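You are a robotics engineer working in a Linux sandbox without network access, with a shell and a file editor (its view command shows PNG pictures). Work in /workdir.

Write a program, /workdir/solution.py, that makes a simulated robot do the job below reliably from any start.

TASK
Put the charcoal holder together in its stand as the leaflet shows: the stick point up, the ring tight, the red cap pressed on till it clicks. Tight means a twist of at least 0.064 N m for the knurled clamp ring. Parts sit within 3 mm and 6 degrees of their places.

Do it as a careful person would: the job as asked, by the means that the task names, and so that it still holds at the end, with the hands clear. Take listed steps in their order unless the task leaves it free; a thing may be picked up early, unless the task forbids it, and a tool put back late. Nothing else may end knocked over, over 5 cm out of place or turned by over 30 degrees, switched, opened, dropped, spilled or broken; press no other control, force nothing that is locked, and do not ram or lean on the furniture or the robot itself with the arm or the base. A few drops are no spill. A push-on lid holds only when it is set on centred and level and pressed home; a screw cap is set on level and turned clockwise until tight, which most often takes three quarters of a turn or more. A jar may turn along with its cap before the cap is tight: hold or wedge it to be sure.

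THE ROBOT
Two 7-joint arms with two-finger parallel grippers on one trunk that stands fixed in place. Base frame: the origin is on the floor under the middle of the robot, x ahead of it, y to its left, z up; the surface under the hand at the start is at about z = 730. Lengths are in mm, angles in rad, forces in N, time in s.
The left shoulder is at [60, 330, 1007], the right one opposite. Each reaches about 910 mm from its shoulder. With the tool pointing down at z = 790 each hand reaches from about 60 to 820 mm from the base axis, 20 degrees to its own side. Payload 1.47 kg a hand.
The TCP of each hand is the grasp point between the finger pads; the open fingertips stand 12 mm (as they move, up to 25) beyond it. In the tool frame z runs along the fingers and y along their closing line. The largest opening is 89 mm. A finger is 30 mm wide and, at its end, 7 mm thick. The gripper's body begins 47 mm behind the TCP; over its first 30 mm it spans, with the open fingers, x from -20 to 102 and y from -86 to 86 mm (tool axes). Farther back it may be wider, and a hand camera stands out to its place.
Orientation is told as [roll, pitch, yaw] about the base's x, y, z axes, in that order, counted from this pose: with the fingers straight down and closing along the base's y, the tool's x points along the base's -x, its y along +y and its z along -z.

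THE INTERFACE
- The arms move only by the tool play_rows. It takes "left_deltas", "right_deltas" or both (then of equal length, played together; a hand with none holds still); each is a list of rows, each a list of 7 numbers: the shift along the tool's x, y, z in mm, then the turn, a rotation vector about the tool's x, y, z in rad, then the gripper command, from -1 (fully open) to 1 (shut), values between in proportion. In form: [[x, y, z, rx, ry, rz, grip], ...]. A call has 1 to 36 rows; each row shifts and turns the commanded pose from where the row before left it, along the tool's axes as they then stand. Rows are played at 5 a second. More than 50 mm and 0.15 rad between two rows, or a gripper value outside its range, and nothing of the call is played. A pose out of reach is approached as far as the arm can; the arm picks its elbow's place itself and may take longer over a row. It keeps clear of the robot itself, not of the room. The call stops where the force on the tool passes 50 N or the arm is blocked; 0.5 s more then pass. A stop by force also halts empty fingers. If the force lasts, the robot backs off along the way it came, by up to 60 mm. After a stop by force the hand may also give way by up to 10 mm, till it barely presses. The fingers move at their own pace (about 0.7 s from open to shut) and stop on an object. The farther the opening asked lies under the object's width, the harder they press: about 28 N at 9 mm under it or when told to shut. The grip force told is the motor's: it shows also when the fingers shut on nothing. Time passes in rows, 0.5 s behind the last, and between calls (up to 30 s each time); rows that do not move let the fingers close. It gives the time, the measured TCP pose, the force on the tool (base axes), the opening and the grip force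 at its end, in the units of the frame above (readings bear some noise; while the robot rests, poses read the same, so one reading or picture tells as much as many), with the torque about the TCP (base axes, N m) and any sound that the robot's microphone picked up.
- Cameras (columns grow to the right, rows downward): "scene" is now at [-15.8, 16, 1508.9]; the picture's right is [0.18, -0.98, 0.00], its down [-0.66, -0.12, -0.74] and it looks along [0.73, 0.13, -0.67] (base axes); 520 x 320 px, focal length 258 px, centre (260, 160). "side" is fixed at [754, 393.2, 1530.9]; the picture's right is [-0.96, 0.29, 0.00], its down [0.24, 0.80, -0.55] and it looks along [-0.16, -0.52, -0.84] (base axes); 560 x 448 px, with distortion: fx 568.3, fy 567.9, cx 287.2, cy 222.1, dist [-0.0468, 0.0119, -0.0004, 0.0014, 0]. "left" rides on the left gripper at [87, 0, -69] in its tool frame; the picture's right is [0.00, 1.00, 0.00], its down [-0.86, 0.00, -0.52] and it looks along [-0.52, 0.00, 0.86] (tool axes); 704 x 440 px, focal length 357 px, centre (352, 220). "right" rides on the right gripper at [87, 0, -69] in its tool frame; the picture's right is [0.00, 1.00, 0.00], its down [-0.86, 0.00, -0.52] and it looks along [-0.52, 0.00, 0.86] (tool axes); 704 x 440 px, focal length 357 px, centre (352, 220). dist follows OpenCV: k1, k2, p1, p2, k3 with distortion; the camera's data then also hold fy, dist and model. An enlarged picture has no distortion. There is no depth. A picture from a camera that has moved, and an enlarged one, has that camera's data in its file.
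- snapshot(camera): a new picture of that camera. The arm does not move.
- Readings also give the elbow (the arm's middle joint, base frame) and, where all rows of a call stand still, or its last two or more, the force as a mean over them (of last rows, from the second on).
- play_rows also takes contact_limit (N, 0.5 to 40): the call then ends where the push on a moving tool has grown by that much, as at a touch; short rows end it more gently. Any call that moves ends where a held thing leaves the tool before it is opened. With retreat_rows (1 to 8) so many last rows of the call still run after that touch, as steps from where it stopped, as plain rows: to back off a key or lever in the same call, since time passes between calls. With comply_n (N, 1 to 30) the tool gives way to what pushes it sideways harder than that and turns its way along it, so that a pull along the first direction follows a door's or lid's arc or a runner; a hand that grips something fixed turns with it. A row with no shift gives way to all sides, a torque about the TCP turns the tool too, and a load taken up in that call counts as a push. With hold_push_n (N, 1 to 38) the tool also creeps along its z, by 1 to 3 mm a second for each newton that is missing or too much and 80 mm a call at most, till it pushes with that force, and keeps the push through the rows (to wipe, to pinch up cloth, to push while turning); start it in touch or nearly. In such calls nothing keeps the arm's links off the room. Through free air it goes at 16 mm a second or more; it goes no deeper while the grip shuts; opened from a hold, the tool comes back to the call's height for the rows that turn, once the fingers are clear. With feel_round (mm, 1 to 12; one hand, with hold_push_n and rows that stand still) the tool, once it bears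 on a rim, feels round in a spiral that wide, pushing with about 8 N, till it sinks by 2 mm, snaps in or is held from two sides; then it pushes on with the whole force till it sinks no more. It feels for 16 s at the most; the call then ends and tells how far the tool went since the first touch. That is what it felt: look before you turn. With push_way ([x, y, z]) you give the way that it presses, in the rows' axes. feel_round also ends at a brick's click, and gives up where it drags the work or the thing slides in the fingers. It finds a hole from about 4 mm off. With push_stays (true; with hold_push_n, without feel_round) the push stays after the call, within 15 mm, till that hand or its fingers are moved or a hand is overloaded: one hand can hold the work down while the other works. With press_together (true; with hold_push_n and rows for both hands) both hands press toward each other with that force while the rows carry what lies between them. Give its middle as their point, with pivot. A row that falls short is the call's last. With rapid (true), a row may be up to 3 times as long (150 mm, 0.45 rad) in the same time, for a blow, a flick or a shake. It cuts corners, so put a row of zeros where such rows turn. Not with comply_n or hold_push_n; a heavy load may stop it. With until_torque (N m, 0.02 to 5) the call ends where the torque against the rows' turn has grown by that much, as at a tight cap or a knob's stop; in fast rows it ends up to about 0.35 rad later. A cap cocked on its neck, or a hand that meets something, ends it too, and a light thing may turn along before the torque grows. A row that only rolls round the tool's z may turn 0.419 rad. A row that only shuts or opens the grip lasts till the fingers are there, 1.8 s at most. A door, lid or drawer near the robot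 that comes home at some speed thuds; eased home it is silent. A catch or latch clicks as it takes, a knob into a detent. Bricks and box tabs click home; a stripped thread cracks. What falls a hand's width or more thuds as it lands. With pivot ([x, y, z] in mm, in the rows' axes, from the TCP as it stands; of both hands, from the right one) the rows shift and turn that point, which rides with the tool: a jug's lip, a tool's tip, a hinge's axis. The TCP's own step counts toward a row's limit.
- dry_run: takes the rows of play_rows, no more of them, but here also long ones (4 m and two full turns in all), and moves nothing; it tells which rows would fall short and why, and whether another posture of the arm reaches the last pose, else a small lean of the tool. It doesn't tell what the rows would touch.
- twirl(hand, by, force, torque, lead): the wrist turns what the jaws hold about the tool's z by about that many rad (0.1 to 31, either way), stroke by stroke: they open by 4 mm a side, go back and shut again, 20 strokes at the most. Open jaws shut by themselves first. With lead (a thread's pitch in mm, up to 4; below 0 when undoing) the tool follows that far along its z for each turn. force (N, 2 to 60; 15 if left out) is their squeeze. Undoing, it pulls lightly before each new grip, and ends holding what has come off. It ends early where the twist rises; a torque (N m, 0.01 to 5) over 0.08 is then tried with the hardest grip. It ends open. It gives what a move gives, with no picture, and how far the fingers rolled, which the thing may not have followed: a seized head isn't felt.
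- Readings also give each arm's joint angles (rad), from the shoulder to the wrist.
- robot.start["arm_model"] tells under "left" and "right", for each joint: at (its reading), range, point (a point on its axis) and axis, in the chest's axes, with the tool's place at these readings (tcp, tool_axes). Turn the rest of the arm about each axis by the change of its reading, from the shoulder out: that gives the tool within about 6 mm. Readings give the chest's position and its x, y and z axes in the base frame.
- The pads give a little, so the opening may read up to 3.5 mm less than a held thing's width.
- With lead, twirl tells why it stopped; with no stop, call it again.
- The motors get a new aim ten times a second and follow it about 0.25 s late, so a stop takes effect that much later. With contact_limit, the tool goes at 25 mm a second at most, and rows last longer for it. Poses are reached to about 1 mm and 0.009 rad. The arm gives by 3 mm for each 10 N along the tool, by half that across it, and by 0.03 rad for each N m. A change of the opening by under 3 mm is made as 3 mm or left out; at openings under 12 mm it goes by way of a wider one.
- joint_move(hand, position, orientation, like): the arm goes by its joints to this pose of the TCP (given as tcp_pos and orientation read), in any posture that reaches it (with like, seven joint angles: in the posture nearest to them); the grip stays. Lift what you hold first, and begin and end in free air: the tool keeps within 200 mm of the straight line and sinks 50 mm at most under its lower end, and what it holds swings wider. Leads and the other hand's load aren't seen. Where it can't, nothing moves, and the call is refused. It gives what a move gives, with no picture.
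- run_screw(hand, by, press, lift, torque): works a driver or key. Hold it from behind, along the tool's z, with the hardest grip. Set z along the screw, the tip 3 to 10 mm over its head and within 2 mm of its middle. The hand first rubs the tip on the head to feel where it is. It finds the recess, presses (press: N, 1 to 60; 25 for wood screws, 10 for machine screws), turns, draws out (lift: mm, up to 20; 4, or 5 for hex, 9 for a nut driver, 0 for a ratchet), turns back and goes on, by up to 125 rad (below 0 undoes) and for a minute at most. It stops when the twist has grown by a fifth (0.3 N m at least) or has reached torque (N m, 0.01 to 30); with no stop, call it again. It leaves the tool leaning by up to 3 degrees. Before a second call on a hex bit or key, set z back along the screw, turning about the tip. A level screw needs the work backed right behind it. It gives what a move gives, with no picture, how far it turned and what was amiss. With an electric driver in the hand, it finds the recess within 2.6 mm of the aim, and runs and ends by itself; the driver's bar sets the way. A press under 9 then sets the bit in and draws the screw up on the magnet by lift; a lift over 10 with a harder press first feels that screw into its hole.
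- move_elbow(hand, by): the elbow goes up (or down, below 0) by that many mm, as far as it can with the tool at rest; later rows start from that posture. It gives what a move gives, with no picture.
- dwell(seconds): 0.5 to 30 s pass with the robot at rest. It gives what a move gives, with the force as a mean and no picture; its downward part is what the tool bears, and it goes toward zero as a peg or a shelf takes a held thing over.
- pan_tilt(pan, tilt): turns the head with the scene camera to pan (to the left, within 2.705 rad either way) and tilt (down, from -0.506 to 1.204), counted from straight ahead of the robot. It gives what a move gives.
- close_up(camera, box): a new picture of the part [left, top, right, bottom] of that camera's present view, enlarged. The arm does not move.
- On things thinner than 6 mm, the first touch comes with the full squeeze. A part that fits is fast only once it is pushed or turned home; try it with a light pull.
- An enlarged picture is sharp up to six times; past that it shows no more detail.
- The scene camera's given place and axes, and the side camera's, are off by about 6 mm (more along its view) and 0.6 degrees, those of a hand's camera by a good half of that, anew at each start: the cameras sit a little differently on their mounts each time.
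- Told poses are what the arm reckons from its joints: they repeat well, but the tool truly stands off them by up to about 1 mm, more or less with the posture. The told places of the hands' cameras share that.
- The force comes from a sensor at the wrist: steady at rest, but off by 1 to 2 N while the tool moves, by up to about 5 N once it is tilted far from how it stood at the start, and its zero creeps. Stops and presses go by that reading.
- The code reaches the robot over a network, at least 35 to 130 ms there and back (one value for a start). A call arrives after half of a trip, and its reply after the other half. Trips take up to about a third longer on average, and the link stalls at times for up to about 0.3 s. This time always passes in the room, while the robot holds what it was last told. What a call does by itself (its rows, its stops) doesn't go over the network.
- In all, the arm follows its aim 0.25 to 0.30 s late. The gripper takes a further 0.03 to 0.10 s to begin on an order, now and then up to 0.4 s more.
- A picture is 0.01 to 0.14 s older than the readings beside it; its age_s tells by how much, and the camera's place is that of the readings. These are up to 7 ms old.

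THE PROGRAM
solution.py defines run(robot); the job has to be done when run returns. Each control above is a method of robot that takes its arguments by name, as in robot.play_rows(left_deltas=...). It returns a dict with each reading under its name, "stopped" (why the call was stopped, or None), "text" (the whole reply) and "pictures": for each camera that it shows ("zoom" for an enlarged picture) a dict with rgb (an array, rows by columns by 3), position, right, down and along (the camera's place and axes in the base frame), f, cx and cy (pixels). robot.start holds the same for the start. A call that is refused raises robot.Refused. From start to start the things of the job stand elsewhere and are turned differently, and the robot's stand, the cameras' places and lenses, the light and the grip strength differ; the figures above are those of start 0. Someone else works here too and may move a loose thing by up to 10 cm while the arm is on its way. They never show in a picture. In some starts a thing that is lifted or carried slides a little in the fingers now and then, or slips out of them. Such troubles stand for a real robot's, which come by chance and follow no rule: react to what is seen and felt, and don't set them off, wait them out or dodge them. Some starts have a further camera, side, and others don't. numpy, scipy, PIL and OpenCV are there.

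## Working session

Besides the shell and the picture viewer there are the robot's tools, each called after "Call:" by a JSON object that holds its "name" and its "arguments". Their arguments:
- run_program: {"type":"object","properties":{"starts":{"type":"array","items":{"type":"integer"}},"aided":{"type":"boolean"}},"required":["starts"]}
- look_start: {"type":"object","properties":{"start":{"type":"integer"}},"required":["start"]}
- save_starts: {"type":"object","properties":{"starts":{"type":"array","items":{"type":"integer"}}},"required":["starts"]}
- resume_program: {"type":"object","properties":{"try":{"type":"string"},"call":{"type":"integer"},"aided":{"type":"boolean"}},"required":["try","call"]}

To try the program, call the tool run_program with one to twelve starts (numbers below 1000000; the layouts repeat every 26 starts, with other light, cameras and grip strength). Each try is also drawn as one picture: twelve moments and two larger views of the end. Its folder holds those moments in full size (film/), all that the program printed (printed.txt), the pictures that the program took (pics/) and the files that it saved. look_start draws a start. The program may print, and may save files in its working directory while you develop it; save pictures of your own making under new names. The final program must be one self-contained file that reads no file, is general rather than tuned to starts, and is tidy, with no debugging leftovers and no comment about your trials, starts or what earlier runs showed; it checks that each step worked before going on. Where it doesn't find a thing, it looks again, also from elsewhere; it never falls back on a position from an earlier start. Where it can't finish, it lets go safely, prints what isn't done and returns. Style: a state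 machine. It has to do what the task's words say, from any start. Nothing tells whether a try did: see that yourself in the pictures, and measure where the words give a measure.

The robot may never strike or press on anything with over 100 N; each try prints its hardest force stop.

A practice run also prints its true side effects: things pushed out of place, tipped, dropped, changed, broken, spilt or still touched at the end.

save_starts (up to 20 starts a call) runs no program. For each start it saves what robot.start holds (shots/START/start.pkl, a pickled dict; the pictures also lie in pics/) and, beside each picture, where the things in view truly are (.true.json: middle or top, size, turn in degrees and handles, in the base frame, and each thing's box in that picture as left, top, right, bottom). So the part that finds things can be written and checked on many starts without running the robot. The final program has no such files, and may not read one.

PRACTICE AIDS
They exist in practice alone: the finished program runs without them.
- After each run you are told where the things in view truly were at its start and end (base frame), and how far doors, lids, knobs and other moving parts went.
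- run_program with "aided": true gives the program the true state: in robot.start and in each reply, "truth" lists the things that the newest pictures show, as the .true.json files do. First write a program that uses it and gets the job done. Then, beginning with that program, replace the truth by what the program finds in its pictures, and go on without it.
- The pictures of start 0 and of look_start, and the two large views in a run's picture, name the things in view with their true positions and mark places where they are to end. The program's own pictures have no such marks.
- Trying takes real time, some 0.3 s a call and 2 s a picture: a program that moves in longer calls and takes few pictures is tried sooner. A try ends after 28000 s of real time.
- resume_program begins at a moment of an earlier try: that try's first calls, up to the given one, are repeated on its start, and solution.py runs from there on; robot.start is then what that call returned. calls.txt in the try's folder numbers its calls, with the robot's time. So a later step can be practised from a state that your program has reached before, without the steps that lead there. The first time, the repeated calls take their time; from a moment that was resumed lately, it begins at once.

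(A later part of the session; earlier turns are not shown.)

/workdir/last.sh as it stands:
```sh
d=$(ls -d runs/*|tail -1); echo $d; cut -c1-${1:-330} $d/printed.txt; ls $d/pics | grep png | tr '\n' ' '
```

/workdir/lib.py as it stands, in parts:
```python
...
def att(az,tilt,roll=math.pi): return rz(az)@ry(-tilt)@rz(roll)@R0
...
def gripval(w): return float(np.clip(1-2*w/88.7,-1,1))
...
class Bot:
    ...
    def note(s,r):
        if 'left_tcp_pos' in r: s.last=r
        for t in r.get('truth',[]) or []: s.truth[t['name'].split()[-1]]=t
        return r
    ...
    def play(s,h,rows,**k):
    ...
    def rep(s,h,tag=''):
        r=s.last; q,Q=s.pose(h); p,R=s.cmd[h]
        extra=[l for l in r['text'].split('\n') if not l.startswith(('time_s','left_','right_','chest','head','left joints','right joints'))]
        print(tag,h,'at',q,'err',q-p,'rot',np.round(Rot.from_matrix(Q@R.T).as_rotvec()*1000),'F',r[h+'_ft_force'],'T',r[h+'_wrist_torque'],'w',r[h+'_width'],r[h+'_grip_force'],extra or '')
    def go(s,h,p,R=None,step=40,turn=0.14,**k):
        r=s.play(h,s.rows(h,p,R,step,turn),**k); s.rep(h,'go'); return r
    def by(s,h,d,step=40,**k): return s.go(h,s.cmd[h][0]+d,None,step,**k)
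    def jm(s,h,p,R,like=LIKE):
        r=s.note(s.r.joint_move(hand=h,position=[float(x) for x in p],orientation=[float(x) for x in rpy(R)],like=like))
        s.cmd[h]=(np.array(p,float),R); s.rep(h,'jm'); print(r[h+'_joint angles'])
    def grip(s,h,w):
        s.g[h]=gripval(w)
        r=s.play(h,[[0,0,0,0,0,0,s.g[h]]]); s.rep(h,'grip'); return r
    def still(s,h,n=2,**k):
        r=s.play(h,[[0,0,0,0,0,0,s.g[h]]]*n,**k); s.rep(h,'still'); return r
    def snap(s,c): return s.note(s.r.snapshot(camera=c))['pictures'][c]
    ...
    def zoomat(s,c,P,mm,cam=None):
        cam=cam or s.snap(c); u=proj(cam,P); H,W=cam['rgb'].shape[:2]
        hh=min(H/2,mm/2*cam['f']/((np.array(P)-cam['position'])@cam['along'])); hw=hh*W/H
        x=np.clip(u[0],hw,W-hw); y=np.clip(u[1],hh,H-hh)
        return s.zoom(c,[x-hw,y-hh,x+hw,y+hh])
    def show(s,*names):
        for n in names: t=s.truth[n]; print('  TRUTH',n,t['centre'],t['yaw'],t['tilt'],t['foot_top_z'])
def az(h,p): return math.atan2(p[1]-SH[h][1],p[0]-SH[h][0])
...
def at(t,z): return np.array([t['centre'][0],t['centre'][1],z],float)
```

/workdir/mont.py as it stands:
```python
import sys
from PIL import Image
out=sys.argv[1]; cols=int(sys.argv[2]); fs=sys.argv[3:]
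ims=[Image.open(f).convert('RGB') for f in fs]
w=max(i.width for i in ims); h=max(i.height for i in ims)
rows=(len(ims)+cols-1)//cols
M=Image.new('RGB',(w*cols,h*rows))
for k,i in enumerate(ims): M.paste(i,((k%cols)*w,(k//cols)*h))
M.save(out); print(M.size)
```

View /workdir/tmp/a.png

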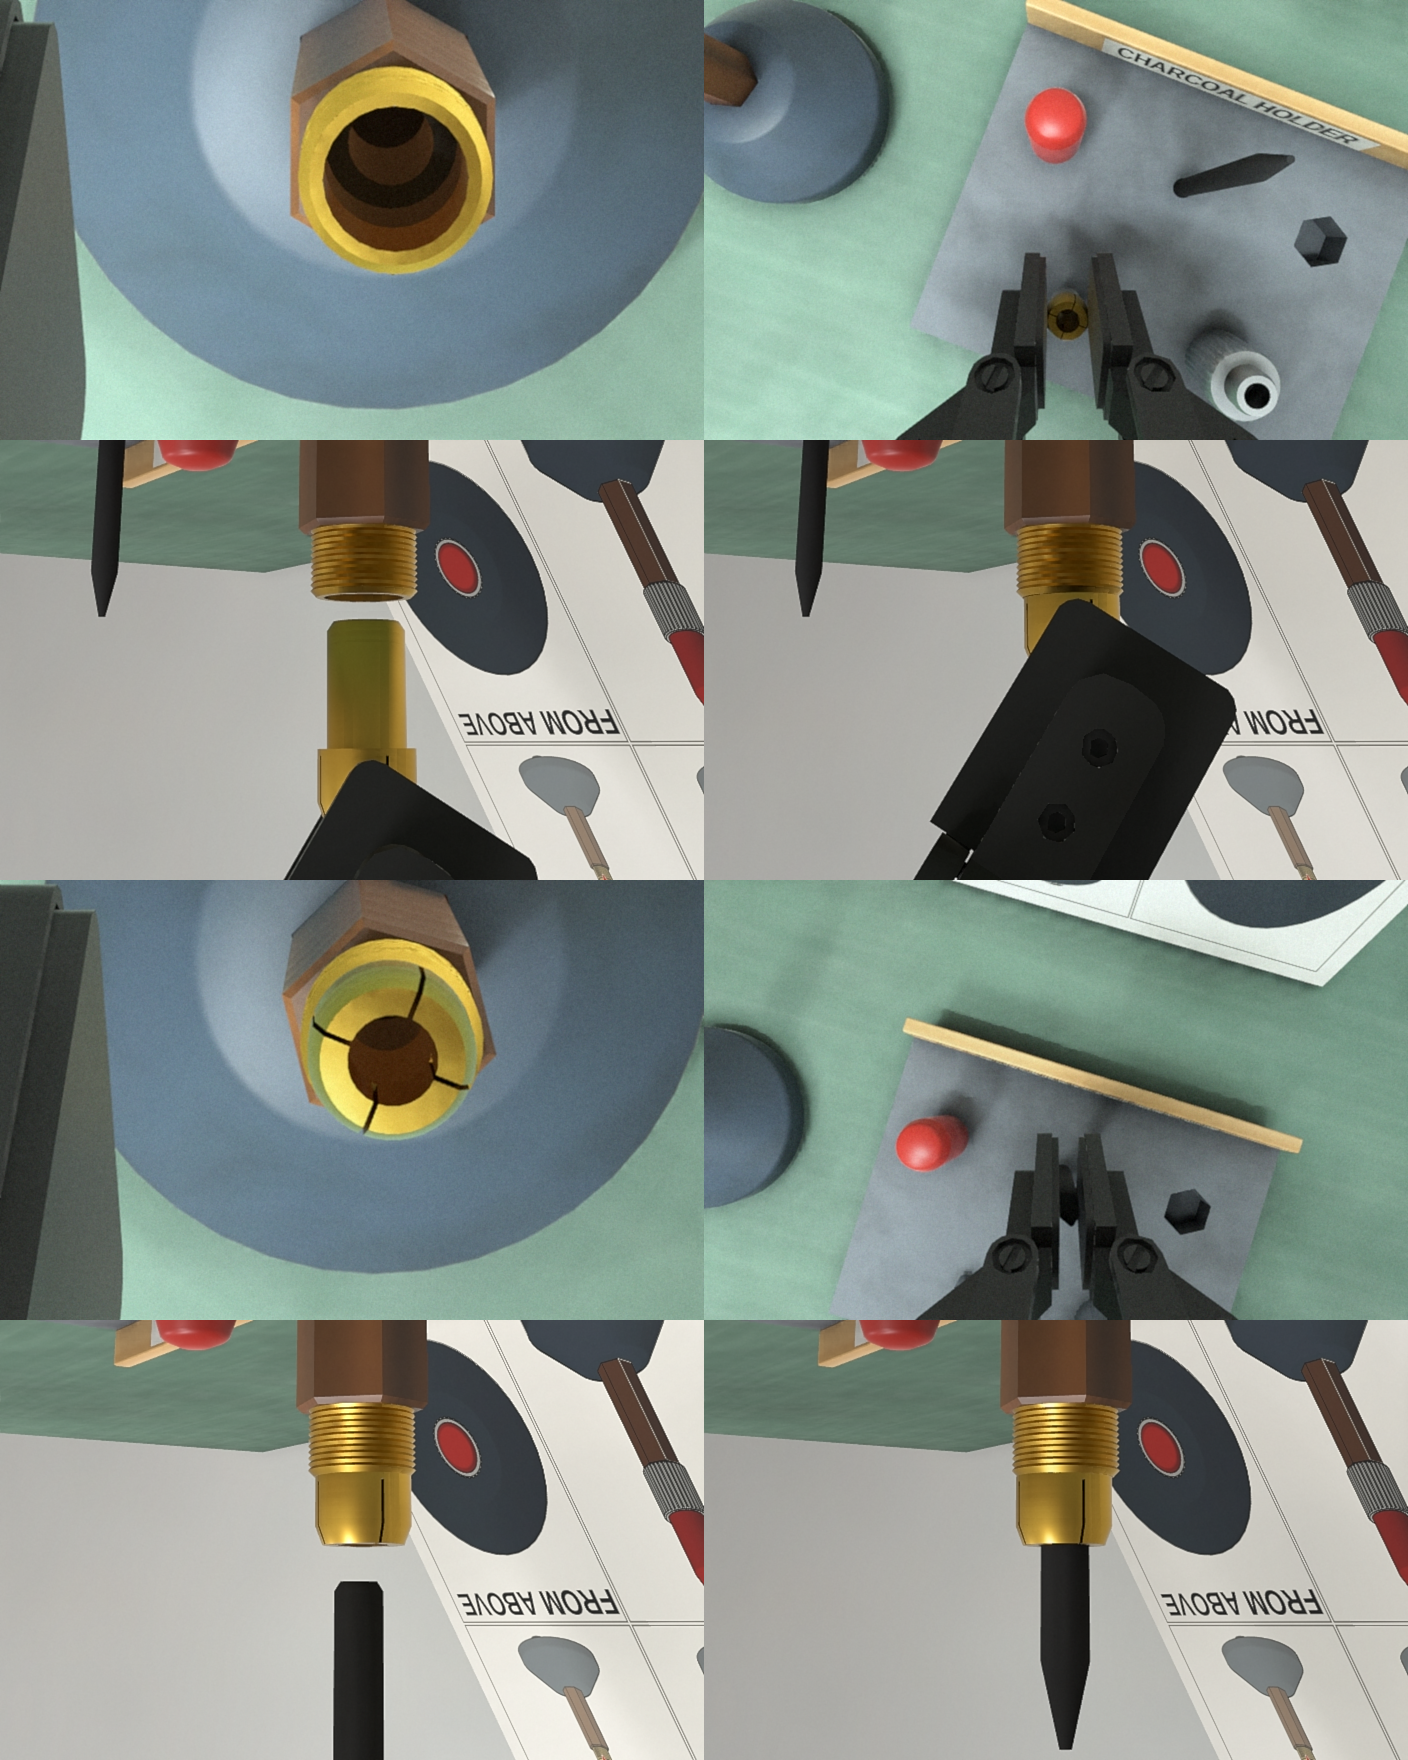

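```bash
cd /workdir; cat > exp.py <<'E'
def run(robot):
    b=Bot(robot); T=b.truth; h='right'
    S=dict(centre=[701,61,748]); 
    def obs(z=845,mm=80,c='left'): b.zoomat(c,at(S,z),mm)
    def pick(P,z,w):
        R=att(az(h,P),0.55); b.g[h]=gripval(w)
        b.go(h,[P[0],P[1],930],R); b.go(h,[P[0],P[1],z+30],R); b.go(h,[P[0],P[1],z],R,step=10); b.grip(h,0); b.snap(h)
        b.by(h,[0,0,20],step=5); b.go(h,[P[0],P[1],960],R)
    def place(name,z0,n):
        R=att(az(h,S['centre']),0.55)
        b.go(h,at(S,960),R); b.go(h,at(S,z0),R); b.snap(h); b.show(name); obs()
        r=b.by(h,[0,0,-n],step=3,contact_limit=3)
        b.still(h); b.snap(h); b.show(name,'barrel'); obs()
    pick([665,-165],782,46); place('ring',874+34+5,70)
    b.grip(h,46); b.by(h,[0,0,80]); c=b.snap(h); b.show('ring','barrel'); b.zoomat(h,at(S,850),40,c); obs()
    # swap roles
    b.go(h,[560,-100,980],att(0.5,0.55))
    b.go('left',[560,250,980],att(-0.8,0.5,0.0))
    b.jm(h,[560,-100,980],att(0.9,0.7,0.0),like=[0.9,0.3,-0.6,1.9,0.2,0.5,-2.5])
    a=0.9; p=np.array([701,61,0])-np.array([math.cos(a),math.sin(a),0])*130+[0,0,850]
    b.go(h,p,att(a,0.7,0.0))
    b.jm('left',[600,150,960],att(-0.4,0.0))
    b.g['left']=gripval(44)
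    R=att(az('left',S['centre']),0)
    b.go('left',at(S,910),R); obs(c='right')
    z=T['ring']['foot_top_z'][0]+6+24
    b.go('left',at(S,z),R,step=10); obs(c='right'); b.snap('left')
    print(b.last['text'])
E
cat lib.py exp.py > solution.py
```

```text
(no output)
```

Call:
{"name": "resume_program", "arguments": {"try": "007_start0", "call": 107, "aided": true}}

```text
start 0: the program ran to its end; ended at 145 s after 35 calls; force stops 0; side effects: none; picture: runs/008_start0/film.png
truly, at the start (base frame, mm): iron holder stand middle [701.0, 61.0, 748.0], turned -104.0 degrees; walnut holder barrel middle [730.0, -190.0, 782.0], turned -90.0 degrees; brass collet middle [665.0, -95.0, 763.0], turned -90.0 degrees; thick charcoal stick middle [730.0, -125.0, 777.0], turned -90.0 degrees; knurled clamp ring middle [665.0, -165.0, 764.0], turned -90.0 degrees; red point cap middle [730.0, -65.0, 767.0], turned -90.0 degrees; holder parts board middle [705.0, -130.0, 746.0], turned -90.0 degrees
truly, at the end (base frame, mm): iron holder stand middle [701.0, 61.0, 748.0], turned -104.0 degrees; walnut holder barrel middle [701.0, 61.0, 785.0], turned -44.0 degrees; thick charcoal stick middle [701.0, 61.0, 831.0], turned -75.0 degrees; knurled clamp ring middle [701.0, 61.0, 841.0], turned -74.0 degrees; red point cap middle [730.0, -65.0, 767.0], turned -90.0 degrees; holder parts board middle [705.0, -130.0, 746.0], turned -90.0 degrees; leaflet middle [955.0, -17.0, 863.0], turned -89.0 degrees
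d): the force on the tool changed by as much as was asked; the commanded pose now lies on the row's line, as far along as the tool got"]
still right at [701.   60.9 859.1] err [0.1 0.4 0.2] rot [-1.  1.  0.] F [0.0, 0.3, 0.3] T [-0.04, -0.01, -0.02] w 26.9 28.0 
  TRUTH ring [702.0, 61.0, 841.0] -74.0 0 [824.0, 857.0]
  TRUTH barrel [701.0, 61.0, 785.0] -44.0 0 [738.0, 832.0]
grip right at [700.9  61.  859. ] err [0.  0.5 0.1] rot [-1.  1.  0.] F [-0.1, 0.3, 0.4] T [0.01, 0.0, 0.0] w 45.6 0.1 
go right at [700.2  60.7 939. ] err [-0.7  0.2  0.1] rot [-1.  1.  0.] F [-0.3, 0.5, 0.4] T [-0.04, -0.02, -0.02] w 45.6 0.1 
  TRUTH ring [701.0, 61.0, 841.0] -74.0 0 [824.0, 857.0]
  TRUTH barrel [701.0, 61.0, 785.0] -44.0 0 [738.0, 832.0]
go right at [ 559.6 -100.2  979.5] err [-0.4 -0.2 -0.5] rot [ 1. -2.  1.] F [-0.1, 0.4, 0.3] T [0.0, -0.02, -0.01] w 45.6 0.0 
go left at [559.7 250.1 979.3] err [-0.3  0.1 -0.7] rot [-1. -6. -1.] F [-0.1, 0.1, 0.2] T [0.02, 0.01, -0.02] w 88.7 0.0 
jm right at [559.9 -99.9 980. ] err [-0.1  0.1  0. ] rot [2. 2. 4.] F [0.3, 0.2, 0.2] T [0.06, 0.01, 0.02] w 45.6 0.0 
[1.936, -0.806, -1.499, 2.258, -0.949, 0.461, -3.072]
go right at [620.8 -40.7 851. ] err [0.61 0.13 1.  ] rot [2. 2. 2.] F [-0.4, 0.2, 0.6] T [0.01, -0.03, -0.02] w 45.6 0.1 
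jm left at [600.4 150.4 960.1] err [0.4 0.4 0.1] rot [4. 1. 2.] F [0.2, -0.3, 0.2] T [0.04, 0.05, 0.0] w 88.7 0.1 
[0.328, 0.342, -0.007, 1.62, -0.002, 1.183, -0.075]
go left at [701.2  61.1 909.9] err [ 0.2  0.1 -0.1] rot [ 4. -2.  3.] F [0.1, -0.6, 0.5] T [0.09, 0.03, 0.0] w 44.0 0.0 
go left at [700.6  60.8 854.3] err [-0.4 -0.2  0.3] rot [ 3. -3.  3.] F [0.1, -0.2, 0.5] T [0.05, 0.02, 0.0] w 44.0 0.1 
time_s: 144.6
left_tcp_pos: [700.6, 60.8, 854.3]
left_orientation: [-0.004, 0.002, 2.747]
left_ft_force: [0.1, -0.2, 0.5]
left_wrist_torque: [0.05, 0.02, 0.0]
left_width: 44.0
left_grip_force: 0.1
left_joint angles: [0.393, 0.951, 0.012, 0.937, -0.014, 1.251, 0.009]
left_elbow: [308.0, 226.9, 1134.9]
right_tcp_pos: [620.5, -40.8, 850.9]
right_orientation: [0.004, -0.7, 0.899]
right_ft_force: [-0.4, 0.1, 0.7]
right_wrist_torque: [0.01, -0.01, -0.01]
right_width: 45.6
right_grip_force: 0.0
right_joint angles: [2.468, -0.997, -2.002, 1.967, -1.388, 0.323, -2.789]
right_elbow: [291.0, -454.2, 1148.0]
left joints allow a turn about the tool's z of: [3.316, -3.316]
chest position: [0.0, -0.1, 1007.1]
chest axes: [[1.0, 0.0, 0.0001], [0.0, 1.0, 0.0], [-0.0001, 0.0, 1.0]]
head pan, tilt: [0.183, 0.74]
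```

```bash
cd /workdir; cat > exp.py <<'E'
def run(robot):
    b=Bot(robot); T=b.truth; h='left'
    S=dict(centre=[701,61,748]); 
    def obs(z=845,mm=80,c='right'): b.zoomat(c,at(S,z),mm); b.show('ring','stand','barrel')
    for i in range(4):
        r=b.note(robot.twirl(hand=h,by=4.0,force=15,lead=1.25,torque=0.1))
        b.rep(h,'twirl'); print(r['left_orientation'],r['time_s']); obs()
E
cat lib.py exp.py > solution.py
```

```text
(no output)
```

Call:
{"name": "resume_program", "arguments": {"try": "008_start0", "call": 142, "aided": true}}

```text
start 0: the program ran to its end; ended at 226 s after 12 calls; force stops 0; side effects: none; picture: runs/009_start0/film.png
truly, at the start (base frame, mm): iron holder stand middle [701.0, 61.0, 748.0], turned -104.0 degrees; walnut holder barrel middle [730.0, -190.0, 782.0], turned -90.0 degrees; brass collet middle [665.0, -95.0, 763.0], turned -90.0 degrees; thick charcoal stick middle [730.0, -125.0, 777.0], turned -90.0 degrees; knurled clamp ring middle [665.0, -165.0, 764.0], turned -90.0 degrees; red point cap middle [730.0, -65.0, 767.0], turned -90.0 degrees; holder parts board middle [705.0, -130.0, 746.0], turned -90.0 degrees
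truly, at the end (base frame, mm): iron holder stand middle [701.0, 61.0, 748.0], turned -104.0 degrees; walnut holder barrel middle [701.0, 61.0, 785.0], turned -47.0 degrees; brass collet middle [702.0, 61.0, 827.0], turned -83.0 degrees; thick charcoal stick middle [701.0, 61.0, 831.0], turned -78.0 degrees; knurled clamp ring middle [701.0, 61.0, 838.0], turned 94.0 degrees; red point cap middle [730.0, -65.0, 767.0], turned -90.0 degrees; holder parts board middle [705.0, -130.0, 746.0], turned -90.0 degrees; leaflet middle [955.0, -17.0, 863.0], turned -89.0 degrees
twirl left at [701.3  60.8 853.5] err [ 0.7  0.  -1. ] rot [  -1.    7. -843.] F [0.2, -0.4, 0.1] T [0.06, 0.02, -0.01] w 40.8 0.1 ['fingers rolled: 3.997', 'strokes: 3']
[0.002, -0.002, 1.904] 163.1
  TRUTH ring [701.0, 61.0, 840.0] 57.0 0 [823.0, 856.0]
  TRUTH stand [701.0, 61.0, 748.0] -104.0 0 [730.0, 766.0]
  TRUTH barrel [701.0, 61.0, 785.0] -46.0 0 [738.0, 832.0]
twirl left at [701.   62.  853.2] err [ 0.4  1.2 -1.3] rot [    5.    11. -1686.] F [-0.1, -0.5, -0.1] T [0.08, -0.01, -0.01] w 40.8 0.1 ['fingers rolled: 3.997', 'strokes: 3']
[0.005, -0.005, 1.061] 181.7
  TRUTH ring [702.0, 61.0, 839.0] -172.0 0 [823.0, 856.0]
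  TRUTH stand [701.0, 61.0, 748.0] -104.0 0 [730.0, 766.0]
  TRUTH barrel [702.0, 61.0, 785.0] -46.0 0 [738.0, 832.0]
twirl left at [701.6  59.9 852.3] err [ 1.  -0.9 -2.2] rot [    6.    13. -2524.] F [-0.2, -0.4, 0.2] T [0.05, -0.02, -0.01] w 40.8 0.0 ['fingers rolled: 3.997', 'strokes: 2']
[0.007, -0.002, 0.223] 199.7
  TRUTH ring [701.0, 61.0, 839.0] -38.0 0 [822.0, 855.0]
  TRUTH stand [701.0, 61.0, 748.0] -104.0 0 [730.0, 766.0]
  TRUTH barrel [701.0, 61.0, 785.0] -46.0 0 [738.0, 832.0]
twirl left at [702.2  60.3 852. ] err [ 1.6 -0.5 -2.5] rot [   1.    8. -237.] F [-0.2, -0.4, -0.5] T [0.05, -0.02, 0.0] w 40.8 0.0 ['fingers rolled: 3.997', 'strokes: 3']
[0.0, -0.005, 2.51] 226.0
  TRUTH ring [701.0, 61.0, 838.0] 94.0 0 [822.0, 855.0]
  TRUTH stand [701.0, 61.0, 748.0] -104.0 0 [730.0, 766.0]
  TRUTH barrel [701.0, 61.0, 785.0] -47.0 0 [738.0, 832.0]
```

```bash
cd /workdir; cat > exp.py <<'E'
def run(robot):
    b=Bot(robot); T=b.truth; h='left'
    S=dict(centre=[701,61,748]); 
    def obs(z=845,mm=80,c='right'): b.zoomat(c,at(S,z),mm); b.show('ring','stand','barrel')
    for i in range(5):
        r=b.note(robot.twirl(hand=h,by=4.0,force=15,lead=1.25,torque=0.1))
        b.rep(h,'twirl'); print(r['left_orientation'],r['time_s'],r['stopped']); obs()
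        if r['fingers rolled']<3.5: break
    print(r['text'])
E
cat lib.py exp.py > solution.py
```

```text
(no output)
```

Call:
{"name": "resume_program", "arguments": {"try": "009_start0", "call": 154, "aided": true}}

```text
start 0: the program ran to its end; ended at 251 s after 3 calls; force stops 0; side effects: none; picture: runs/010_start0/film.png
truly, at the start (base frame, mm): iron holder stand middle [701.0, 61.0, 748.0], turned -104.0 degrees; walnut holder barrel middle [730.0, -190.0, 782.0], turned -90.0 degrees; brass collet middle [665.0, -95.0, 763.0], turned -90.0 degrees; thick charcoal stick middle [730.0, -125.0, 777.0], turned -90.0 degrees; knurled clamp ring middle [665.0, -165.0, 764.0], turned -90.0 degrees; red point cap middle [730.0, -65.0, 767.0], turned -90.0 degrees; holder parts board middle [705.0, -130.0, 746.0], turned -90.0 degrees
truly, at the end (base frame, mm): iron holder stand middle [701.0, 61.0, 748.0], turned -104.0 degrees; walnut holder barrel middle [701.0, 61.0, 785.0], turned -45.0 degrees; thick charcoal stick middle [701.0, 61.0, 831.0], turned -76.0 degrees; knurled clamp ring middle [701.0, 61.0, 838.0], turned -75.0 degrees; red point cap middle [730.0, -65.0, 767.0], turned -90.0 degrees; holder parts board middle [705.0, -130.0, 746.0], turned -90.0 degrees; leaflet middle [955.0, -17.0, 863.0], turned -89.0 degrees
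twirl left at [703.2  60.4 851.3] err [ 1.  -0.1 -0.8] rot [  4.   4. 134.] F [0.0, -0.6, -0.3] T [0.09, 0.0, 0.0] w 40.8 0.0 ['fingers rolled: 2.775', 'strokes: 4', 'stopped: the twist at the wrist rose to the torque asked for']
[-0.001, -0.01, 2.644] 250.7 the twist at the wrist rose to the torque asked for
  TRUTH ring [701.0, 61.0, 838.0] -75.0 0 [821.0, 854.0]
  TRUTH stand [701.0, 61.0, 748.0] -104.0 0 [730.0, 766.0]
  TRUTH barrel [701.0, 61.0, 785.0] -45.0 0 [738.0, 832.0]
time_s: 250.7
left_tcp_pos: [703.2, 60.4, 851.3]
left_orientation: [-0.001, -0.01, 2.644]
left_ft_force: [0.0, -0.6, -0.3]
left_mean force: [0.01, -0.56, -0.26]
left_wrist_torque: [0.09, 0.0, 0.0]
left_width: 40.8
left_grip_force: 0.0
left_joint angles: [0.374, 0.986, 0.051, 0.881, -0.047, 1.285, -0.082]
left_elbow: [313.9, 227.9, 1125.0]
right_tcp_pos: [620.5, -41.1, 850.9]
right_orientation: [0.003, -0.7, 0.899]
right_ft_force: [-0.3, 0.4, 0.2]
right_mean force: [-0.31, 0.45, 0.31]
right_wrist_torque: [0.01, -0.04, -0.03]
right_width: 45.6
right_grip_force: 0.1
right_joint angles: [2.468, -0.998, -2.0, 1.967, -1.389, 0.325, -2.787]
right_elbow: [292.0, -454.0, 1147.0]
chest position: [0.1, -0.1, 1007.1]
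chest axes: [[1.0, 0.0, 0.0], [0.0, 1.0, 0.0], [0.0, 0.0, 1.0]]
head pan, tilt: [0.183, 0.74]
fingers rolled: 2.775
strokes: 4
stopped: the twist at the wrist rose to the torque asked for
```

```bash
cd /workdir; cat > exp.py <<'E'
def run(robot):
    b=Bot(robot); T=b.truth; h='left'
    b.play(h,[[0,0,0,0,0,-0.4,b.g[h]]]*5)
    b.grip(h,0)
    b.play(h,[[0,0,0.07,0,0,0.4,1]]*5)
    for i in range(26):
        r=b.play(h,[[0,0,0.01,0,0,0.07,1]]+[[0,0,0,0,0,0,1]]*3)
        if i%2: b.snap('right')
        print(i,r['left_orientation'][2],r['left_wrist_torque'],r['left_mean force'],r['left_width'],T['ring']['yaw'],T['barrel']['yaw'],T['stand']['yaw'],[l for l in r['text'].split('\n') if 'sound' in l or 'heard' in l])
E
cat lib.py exp.py > solution.py
```

```text
(no output)
```

Call:
{"name": "resume_program", "arguments": {"try": "009_start0", "call": 154, "aided": true}}

```text
start 0: the program ran to its end; ended at 271 s after 42 calls; force stops 0; side effects: holder ring is still touched; picture: runs/011_start0/film.png
truly, at the start (base frame, mm): iron holder stand middle [701.0, 61.0, 748.0], turned -104.0 degrees; walnut holder barrel middle [730.0, -190.0, 782.0], turned -90.0 degrees; brass collet middle [665.0, -95.0, 763.0], turned -90.0 degrees; thick charcoal stick middle [730.0, -125.0, 777.0], turned -90.0 degrees; knurled clamp ring middle [665.0, -165.0, 764.0], turned -90.0 degrees; red point cap middle [730.0, -65.0, 767.0], turned -90.0 degrees; holder parts board middle [705.0, -130.0, 746.0], turned -90.0 degrees
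truly, at the end (base frame, mm): iron holder stand middle [702.0, 61.0, 748.0], turned -139.0 degrees; walnut holder barrel middle [702.0, 61.0, 785.0], turned -84.0 degrees; thick charcoal stick middle [702.0, 61.0, 831.0], turned -115.0 degrees; knurled clamp ring middle [702.0, 61.0, 838.0], turned -114.0 degrees; red point cap middle [730.0, -65.0, 767.0], turned -90.0 degrees; holder parts board middle [705.0, -130.0, 746.0], turned -90.0 degrees; leaflet middle [955.0, -17.0, 863.0], turned -89.0 degrees
grip left at [701.9  59.8 852.2] err [-0.3 -0.7  0.1] rot [ 1.  2. -2.] F [-0.2, -0.3, 0.0] T [0.04, -0.03, 0.0] w 26.9 28.5 
0 2.44 [0.12, 0.0, 0.0] [-0.38, 0.49, 2.18] 26.9 -25.0 -46.0 -104.0 []
1 2.372 [0.1, -0.01, 0.0] [-0.3, 0.25, 2.41] 26.9 -29.0 -46.0 -104.0 []
2 2.3 [0.1, -0.03, 0.02] [-0.3, 0.21, 2.38] 26.9 -33.0 -46.0 -104.0 []
3 2.227 [0.17, -0.14, 0.02] [0.41, 0.82, 1.41] 26.9 -37.0 -46.0 -104.0 []
4 2.156 [0.2, -0.02, 0.01] [-0.04, 1.02, 1.21] 26.9 -41.0 -45.0 -104.0 []
5 2.091 [0.11, -0.02, -0.01] [0.12, 0.11, 0.62] 26.9 -45.0 -45.0 -104.0 []
6 2.016 [0.11, 0.01, 0.0] [-0.52, -0.25, 1.78] 26.9 -49.0 -46.0 -104.0 []
7 1.951 [0.06, -0.02, 0.0] [-0.16, -0.52, 0.63] 26.9 -53.0 -46.0 -104.0 []
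8 1.88 [0.05, 0.01, 0.02] [-0.28, -0.18, 0.21] 26.9 -57.0 -47.0 -104.0 []
9 1.812 [0.22, -0.09, 0.05] [-0.19, 0.59, 0.69] 26.9 -61.0 -47.0 -104.0 []
10 1.742 [0.21, -0.11, 0.07] [-0.06, 1.59, 0.51] 26.9 -64.0 -47.0 -104.0 []
11 1.674 [0.09, -0.04, 0.07] [-0.45, 0.91, 0.02] 26.9 -68.0 -48.0 -104.0 []
12 1.6 [0.07, -0.01, 0.09] [-0.79, 0.53, -0.11] 26.9 -72.0 -48.0 -104.0 []
13 1.529 [0.06, 0.02, 0.08] [-0.81, 0.37, -0.14] 26.9 -74.0 -48.0 -104.0 []
14 1.464 [0.09, -0.01, 0.1] [-0.83, 0.03, -0.1] 26.9 -78.0 -48.0 -104.0 []
15 1.396 [0.05, 0.0, 0.15] [-1.09, 0.14, -0.22] 26.4 -79.0 -49.0 -104.0 []
16 1.326 [0.08, -0.04, 0.17] [-0.41, -0.17, -0.09] 26.4 -81.0 -51.0 -106.0 []
17 1.253 [0.12, -0.13, 0.19] [0.56, -0.01, 0.03] 26.4 -84.0 -54.0 -109.0 []
18 1.185 [0.07, -0.05, 0.19] [0.09, -0.2, -0.06] 26.4 -88.0 -58.0 -113.0 []
19 1.117 [0.08, -0.02, 0.19] [0.04, 0.17, 0.0] 26.4 -91.0 -61.0 -116.0 []
20 1.045 [0.11, -0.01, 0.17] [-0.11, 0.1, -0.03] 26.9 -95.0 -65.0 -120.0 []
21 0.972 [0.1, -0.13, 0.19] [0.59, -0.3, 0.09] 26.9 -99.0 -69.0 -124.0 []
22 0.905 [0.1, -0.12, 0.19] [0.53, 0.07, 0.09] 26.9 -103.0 -72.0 -127.0 []
23 0.838 [0.07, -0.05, 0.21] [0.13, -0.29, 0.06] 26.9 -106.0 -76.0 -131.0 []
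24 0.764 [0.07, -0.05, 0.19] [0.62, -0.23, -0.01] 26.9 -110.0 -80.0 -135.0 []
25 0.694 [0.09, -0.11, 0.18] [1.32, 0.0, -0.17] 26.9 -114.0 -84.0 -139.0 []
```

```bash
cd /workdir; cat > exp.py <<'E'
def run(robot):
    b=Bot(robot); T=b.truth; h='right'
    S=dict(centre=[701,61,748]); 
    b.go('left',at(S,915)); b.go('left',[560,250,980],att(-0.5,0.4))
    b.go(h,[560,-100,980]); b.jm(h,[600,-150,960],att(0.3,0.55))
    b.jm('left',[560,250,980],att(-1.2,0.7,0.0),like=[0.9,0.3,-0.6,1.9,0.2,0.5,2.5])
    a=-1.0; p=np.array([701,61,0])-np.array([math.cos(a),math.sin(a),0])*130+[0,0,860]
    b.go('left',p,att(a,0.7,0.0))
    def obs(z=855,mm=80,c='left'): b.zoomat(c,at(S,z),mm); b.show('cap','ring','stand')
    def pick(P,z,w):
        R=att(az(h,P),0.55); b.g[h]=gripval(w)
        b.go(h,[P[0],P[1],930],R); b.go(h,[P[0],P[1],z+30],R); b.go(h,[P[0],P[1],z],R,step=10); b.grip(h,0); b.snap(h)
        b.by(h,[0,0,20],step=5); b.go(h,[P[0],P[1],960],R)
    pick([730,-65],784,42)
    R=att(az(h,S['centre']),0.55)
    b.go(h,at(S,960),R); b.go(h,at(S,874+36+5),R); b.snap(h); obs()
    r=b.by(h,[0,0,-40],step=3,contact_limit=3)
    b.still(h); obs()
    for i in range(14):
        r=b.by(h,[0,0,-1])
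    obs()
E
cat lib.py exp.py > solution.py
```

```text
(no output)
```

Call:
{"name": "resume_program", "arguments": {"try": "010_start0", "call": 157, "aided": true}}

```text
start 0: the program ran to its end; ended at 294 s after 38 calls; force stops 0; side effects: holder guard is still touched; picture: runs/012_start0/film.png
truly, at the start (base frame, mm): iron holder stand middle [701.0, 61.0, 748.0], turned -104.0 degrees; walnut holder barrel middle [730.0, -190.0, 782.0], turned -90.0 degrees; brass collet middle [665.0, -95.0, 763.0], turned -90.0 degrees; thick charcoal stick middle [730.0, -125.0, 777.0], turned -90.0 degrees; knurled clamp ring middle [665.0, -165.0, 764.0], turned -90.0 degrees; red point cap middle [730.0, -65.0, 767.0], turned -90.0 degrees; holder parts board middle [705.0, -130.0, 746.0], turned -90.0 degrees
truly, at the end (base frame, mm): iron holder stand middle [701.0, 61.0, 748.0], turned -104.0 degrees; walnut holder barrel middle [702.0, 61.0, 785.0], turned -44.0 degrees; knurled clamp ring middle [703.0, 62.0, 837.0], turned -74.0 degrees; red point cap middle [703.0, 62.0, 866.0], turned -80.0 degrees; holder parts board middle [705.0, -130.0, 746.0], turned -90.0 degrees; leaflet middle [955.0, -17.0, 863.0], turned -89.0 degrees

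go right at [700.9  61.1 884. ] err [0. 0. 0.] rot [0. 0. 0.] F [-0.1, -0.1, 1.5] T [0.05, 0.01, 0.03] w 21.6 27.6 ["stopped in row 14 (right hand): the force on the tool changed by as much as was asked; the commanded pose now lies on the row's line, as far along as the tool got"]
still right at [700.9  61.  884. ] err [ 0.  -0.1  0. ] rot [-1.  2.  0.] F [-0.1, -0.1, 1.1] T [0.05, 0.02, 0.03] w 21.6 27.9 
  TRUTH cap [701.0, 61.0, 867.0] -80.0 0 [848.0, 886.0]
  TRUTH ring [701.0, 61.0, 838.0] -75.0 0 [821.0, 854.0]
  TRUTH stand [701.0, 61.0, 748.0] -104.0 0 [730.0, 766.0]
go right at [701.   61.1 883.9] err [0.1 0.  0.9] rot [0. 0. 0.] F [-0.2, 0.0, 2.2] T [0.03, 0.01, 0.01] w 21.6 28.1 
go right at [701.1  61.2 883.9] err [0.2 0.1 1.9] rot [ 1. -2.  0.] F [-0.3, 0.0, 3.6] T [0.04, 0.01, 0.01] w 21.6 27.4 
go right at [701.3  61.3 883.9] err [0.4 0.2 2.9] rot [ 1. -2.  0.] F [-0.5, -0.2, 4.5] T [0.03, 0.01, 0.01] w 21.6 27.8 
go right at [700.9  61.4 883.8] err [0.  0.3 3.8] rot [ 2. -3.  0.] F [-0.3, -0.1, 5.4] T [0.03, -0.02, 0.0] w 21.6 27.4 
go right at [701.7  61.7 884. ] err [0.8 0.6 5. ] rot [ 2. -3.  0.] F [-0.7, -0.2, 5.8] T [0.01, -0.02, -0.01] w 21.6 28.0 
go right at [701.6  61.9 884. ] err [0.7 0.8 6. ] rot [ 3. -4.  0.] F [-0.7, -0.2, 6.7] T [0.0, -0.04, -0.01] w 21.6 27.8 
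go right at [701.9  61.8 883.9] err [1.  0.7 6.9] rot [ 4. -6. -2.] F [-0.9, 0.1, 7.6] T [-0.02, -0.05, -0.03] w 21.6 27.8 
go right at [702.2  61.6 883.9] err [1.3 0.5 7.9] rot [ 4. -7.  0.] F [-0.8, 0.4, 8.5] T [-0.02, -0.02, -0.03] w 21.6 28.2 
go right at [702.5  61.8 884. ] err [1.6 0.7 9. ] rot [ 4. -7.  0.] F [-1.3, -0.4, 9.5] T [-0.03, 0.01, -0.01] w 21.6 28.0 
go right at [702.6  61.9 883.9] err [1.7 0.8 9.9] rot [ 5. -9.  0.] F [-1.7, -0.3, 10.3] T [-0.1, 0.02, -0.04] w 21.6 27.7 
go right at [702.6  61.7 883.9] err [ 1.7  0.6 10.9] rot [ 5. -9.  0.] F [-1.1, 0.4, 10.8] T [-0.07, -0.02, -0.05] w 21.6 27.4 
go right at [702.7  62.1 883.8] err [ 1.8  1.  11.8] rot [  6. -11.  -1.] F [-1.3, -0.1, 11.9] T [-0.12, 0.0, -0.06] w 21.6 28.2 
go right at [702.9  62.  883.8] err [ 2.   0.9 12.8] rot [  7. -12.   0.] F [-1.6, 0.1, 12.6] T [-0.08, -0.01, -0.05] w 21.6 28.1 
go right at [702.9  62.4 883.5] err [ 2.   1.3 13.5] rot [  7. -12.   0.] F [-2.1, 0.0, 13.6] T [-0.11, 0.02, -0.05] w 21.6 28.2 
  TRUTH cap [703.0, 62.0, 866.0] -80.0 1 [847.0, 885.0]
  TRUTH ring [703.0, 62.0, 837.0] -74.0 1 [820.0, 854.0]
  TRUTH stand [701.0, 61.0, 748.0] -104.0 0 [730.0, 766.0]
```

```bash
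cd /workdir; sh last.sh 190 | sed -n 11,26p;  d=$(ls -d runs/*|tail -1); python3 mont.py tmp/a.png 2 $(ls $d/pics/*zoom.png | tail -2)
```

```text
go right at [730.2 -65.8 813.5] err [ 0.2 -0.8 -0.5] rot [-2. -3. -2.] F [-0.6, 0.4, 0.4] T [-0.01, -0.06, -0.02] w 41.7 0.0 
go right at [730.4 -65.2 784.2] err [ 0.4 -0.2  0.2] rot [-1. -2. -1.] F [-0.4, 0.2, 0.6] T [0.01, -0.01, -0.01] w 41.7 0.2 
grip right at [730.4 -65.3 784.4] err [ 0.4 -0.3  0.4] rot [-2. -3. -2.] F [-0.4, 0.3, 0.5] T [0.0, -0.02, -0.01] w 21.6 27.9 
go right at [730.4 -65.3 803.5] err [ 0.4 -0.3 -0.5] rot [-2. -3. -2.] F [-0.7, 0.7, 0.5] T [-0.04, -0.06, -0.05] w 21.6 28.2 
go right at [729.5 -65.  959.7] err [-0.5  0.  -0.3] rot [-3. -1. -1.] F [0.0, 0.2, 0.5] T [0.01, 0.02, 0.0] w 21.6 28.0 
go right at [700.9  61.2 959.3] err [-0.1  0.2 -0.7] rot [-1. -1. -6.] F [-0.2, 0.3, 0.7] T [0.0, -0.01, -0.01] w 21.6 27.9 
go right at [700.7  60.9 915.5] err [-0.3 -0.1  0.5] rot [-1. -1.  3.] F [-0.5, 0.4, 0.8] T [-0.03, -0.02, -0.03] w 21.6 28.1 
  TRUTH cap [701.0, 61.0, 897.0] -80.0 0 [878.0, 916.0]
  TRUTH ring [701.0, 61.0, 838.0] -75.0 0 [821.0, 854.0]
  TRUTH stand [701.0, 61.0, 748.0] -104.0 0 [730.0, 766.0]
go right at [700.9  61.1 884. ] err [0. 0. 0.] rot [0. 0. 0.] F [-0.1, -0.1, 1.5] T [0.05, 0.01, 0.03] w 21.6 27.6 ["stopped in row 14 (right hand): the force on the tool changed by as much 
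still right at [700.9  61.  884. ] err [ 0.  -0.1  0. ] rot [-1.  2.  0.] F [-0.1, -0.1, 1.1] T [0.05, 0.02, 0.03] w 21.6 27.9 
  TRUTH cap [701.0, 61.0, 867.0] -80.0 0 [848.0, 886.0]
  TRUTH ring [701.0, 61.0, 838.0] -75.0 0 [821.0, 854.0]
  TRUTH stand [701.0, 61.0, 748.0] -104.0 0 [730.0, 766.0]
go right at [701.   61.1 883.9] err [0.1 0.  0.9] rot [0. 0. 0.] F [-0.2, 0.0, 2.2] T [0.03, 0.01, 0.01] w 21.6 28.1 
(1408, 440)
```

```bash
cd /workdir; cat > exp.py <<'E'
def run(robot):
    b=Bot(robot); T=b.truth; h='right'
    S=dict(centre=[701,61,748]); 
    def obs(z=855,mm=80,c='left'): b.zoomat(c,at(S,z),mm); b.show('cap','ring','stand')
    for i in range(14):
        r=b.by(h,[0,0,-2])
        if 'click' in r['text']: print(r['text']); break
    obs()
    b.by(h,[0,0,r['right_ft_force'][2]]); obs()
    b.grip(h,42); obs()
E
cat lib.py exp.py > solution.py
```

```text
(no output)
```

Call:
{"name": "resume_program", "arguments": {"try": "012_start0", "call": 195, "aided": true}}

```text
start 0: the program ran to its end; ended at 309 s after 22 calls; force stops 0; side effects: none; picture: runs/013_start0/film.png
truly, at the start (base frame, mm): iron holder stand middle [701.0, 61.0, 748.0], turned -104.0 degrees; walnut holder barrel middle [730.0, -190.0, 782.0], turned -90.0 degrees; brass collet middle [665.0, -95.0, 763.0], turned -90.0 degrees; thick charcoal stick middle [730.0, -125.0, 777.0], turned -90.0 degrees; knurled clamp ring middle [665.0, -165.0, 764.0], turned -90.0 degrees; red point cap middle [730.0, -65.0, 767.0], turned -90.0 degrees; holder parts board middle [705.0, -130.0, 746.0], turned -90.0 degrees
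truly, at the end (base frame, mm): iron holder stand middle [701.0, 61.0, 748.0], turned -104.0 degrees; walnut holder barrel middle [701.0, 60.0, 785.0], turned -44.0 degrees; knurled clamp ring middle [701.0, 60.0, 838.0], turned -74.0 degrees; red point cap middle [701.0, 60.0, 866.0], turned -80.0 degrees; holder parts board middle [705.0, -130.0, 746.0], turned -90.0 degrees; leaflet middle [955.0, -17.0, 863.0], turned -89.0 degrees
[-0.1, 0.01, -0.05] w 21.6 28.0 
go right at [703.5  62.7 882.8] err [0.4 0.3 3.2] rot [ 2. -3.  0.] F [-2.5, -0.4, 16.4] T [-0.13, 0.04, -0.05] w 21.6 28.0 ['heard: snap']
go right at [703.6  62.8 882.8] err [0.5 0.4 5.2] rot [ 3. -4.  0.] F [-2.9, -0.8, 18.1] T [-0.14, 0.06, -0.05] w 21.6 27.6 
go right at [704.   63.1 882.8] err [0.9 0.7 7.2] rot [ 4. -6. -0.] F [-3.5, -1.2, 20.0] T [-0.15, 0.07, -0.05] w 21.6 27.9 
go right at [704.6  63.1 882.4] err [1.5 0.7 8.8] rot [ 5. -8.  0.] F [-4.2, -1.1, 21.9] T [-0.12, 0.1, -0.05] w 21.6 28.1 
go right at [704.6  63.  882.3] err [ 1.5  0.6 10.7] rot [  6. -10.   0.] F [-4.1, -1.2, 23.7] T [-0.13, 0.09, -0.04] w 21.6 27.8 
go right at [704.9  63.2 882.2] err [ 1.8  0.8 12.6] rot [  8. -13.   0.] F [-4.5, -1.5, 25.4] T [-0.12, 0.08, -0.04] w 21.6 27.8 
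go right at [705.1  63.4 882. ] err [ 2.   1.  14.4] rot [  9. -14.   0.] F [-5.6, -1.8, 27.0] T [-0.12, 0.04, -0.07] w 21.6 27.8 
go right at [705.2  63.7 881.3] err [ 2.1  1.3 15.7] rot [ 12. -19.   0.] F [-4.9, -2.0, 27.7] T [-0.07, 0.02, -0.04] w 21.6 27.7 
go right at [705.4  63.7 875.5] err [ 2.3  1.3 11.9] rot [ 10. -16.   0.] F [-3.2, -1.3, 24.3] T [-0.06, -0.02, -0.04] w 21.6 27.7 
go right at [705.6  63.8 875.5] err [ 2.5  1.4 13.9] rot [  9. -14.   0.] F [-3.7, -1.6, 26.1] T [-0.08, 0.04, -0.03] w 21.6 27.7 
go right at [705.5  63.7 875.5] err [ 2.4  1.3 15.9] rot [ 10. -18.  -1.] F [-3.5, -1.8, 27.8] T [-0.09, 0.06, -0.02] w 21.6 27.4 
go right at [705.9  64.1 875.3] err [ 2.8  1.7 17.7] rot [ 10. -18.  -1.] F [-5.2, -2.7, 30.1] T [-0.11, 0.11, -0.03] w 21.6 27.9 
go right at [706.   64.2 875.2] err [ 2.9  1.8 19.6] rot [ 10. -20.  -1.] F [-5.4, -3.0, 32.1] T [-0.12, 0.12, -0.02] w 21.6 27.8 
  TRUTH cap [706.0, 64.0, 865.0] -80.0 3 [846.0, 885.0]
  TRUTH ring [705.0, 63.0, 837.0] -74.0 3 [820.0, 855.0]
  TRUTH stand [701.0, 61.0, 748.0] -104.0 0 [730.0, 766.0]
go right at [702.1  61.6 875.7] err [ -1.   -0.8 -12. ] rot [-3.  5. -0.] F [1.6, 2.0, 2.6] T [0.09, -0.17, -0.04] w 21.6 28.0 
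  TRUTH cap [701.0, 60.0, 866.0] -80.0 0 [847.0, 885.0]
  TRUTH ring [701.0, 60.0, 838.0] -74.0 0 [821.0, 854.0]
  TRUTH stand [701.0, 61.0, 748.0] -104.0 0 [730.0, 766.0]
grip right at [701.2  61.2 873.5] err [ -1.9  -1.2 -14.2] rot [-5. 16. -0.] F [-0.5, 0.4, 0.6] T [0.0, -0.03, -0.04] w 42.3 0.0 
  TRUTH cap [701.0, 60.0, 866.0] -80.0 0 [847.0, 885.0]
  TRUTH ring [701.0, 60.0, 838.0] -74.0 0 [821.0, 854.0]
  TRUTH stand [701.0, 61.0, 748.0] -104.0 0 [730.0, 766.0]
```

```bash
cd /workdir; d=$(ls -d runs/*|tail -1); python3 mont.py tmp/a.png 2 $(ls runs/012*/pics/*zoom.png | tail -2|head -1) $(ls $d/pics/*zoom.png | tail -1)
```

```text
(1408, 440)
```

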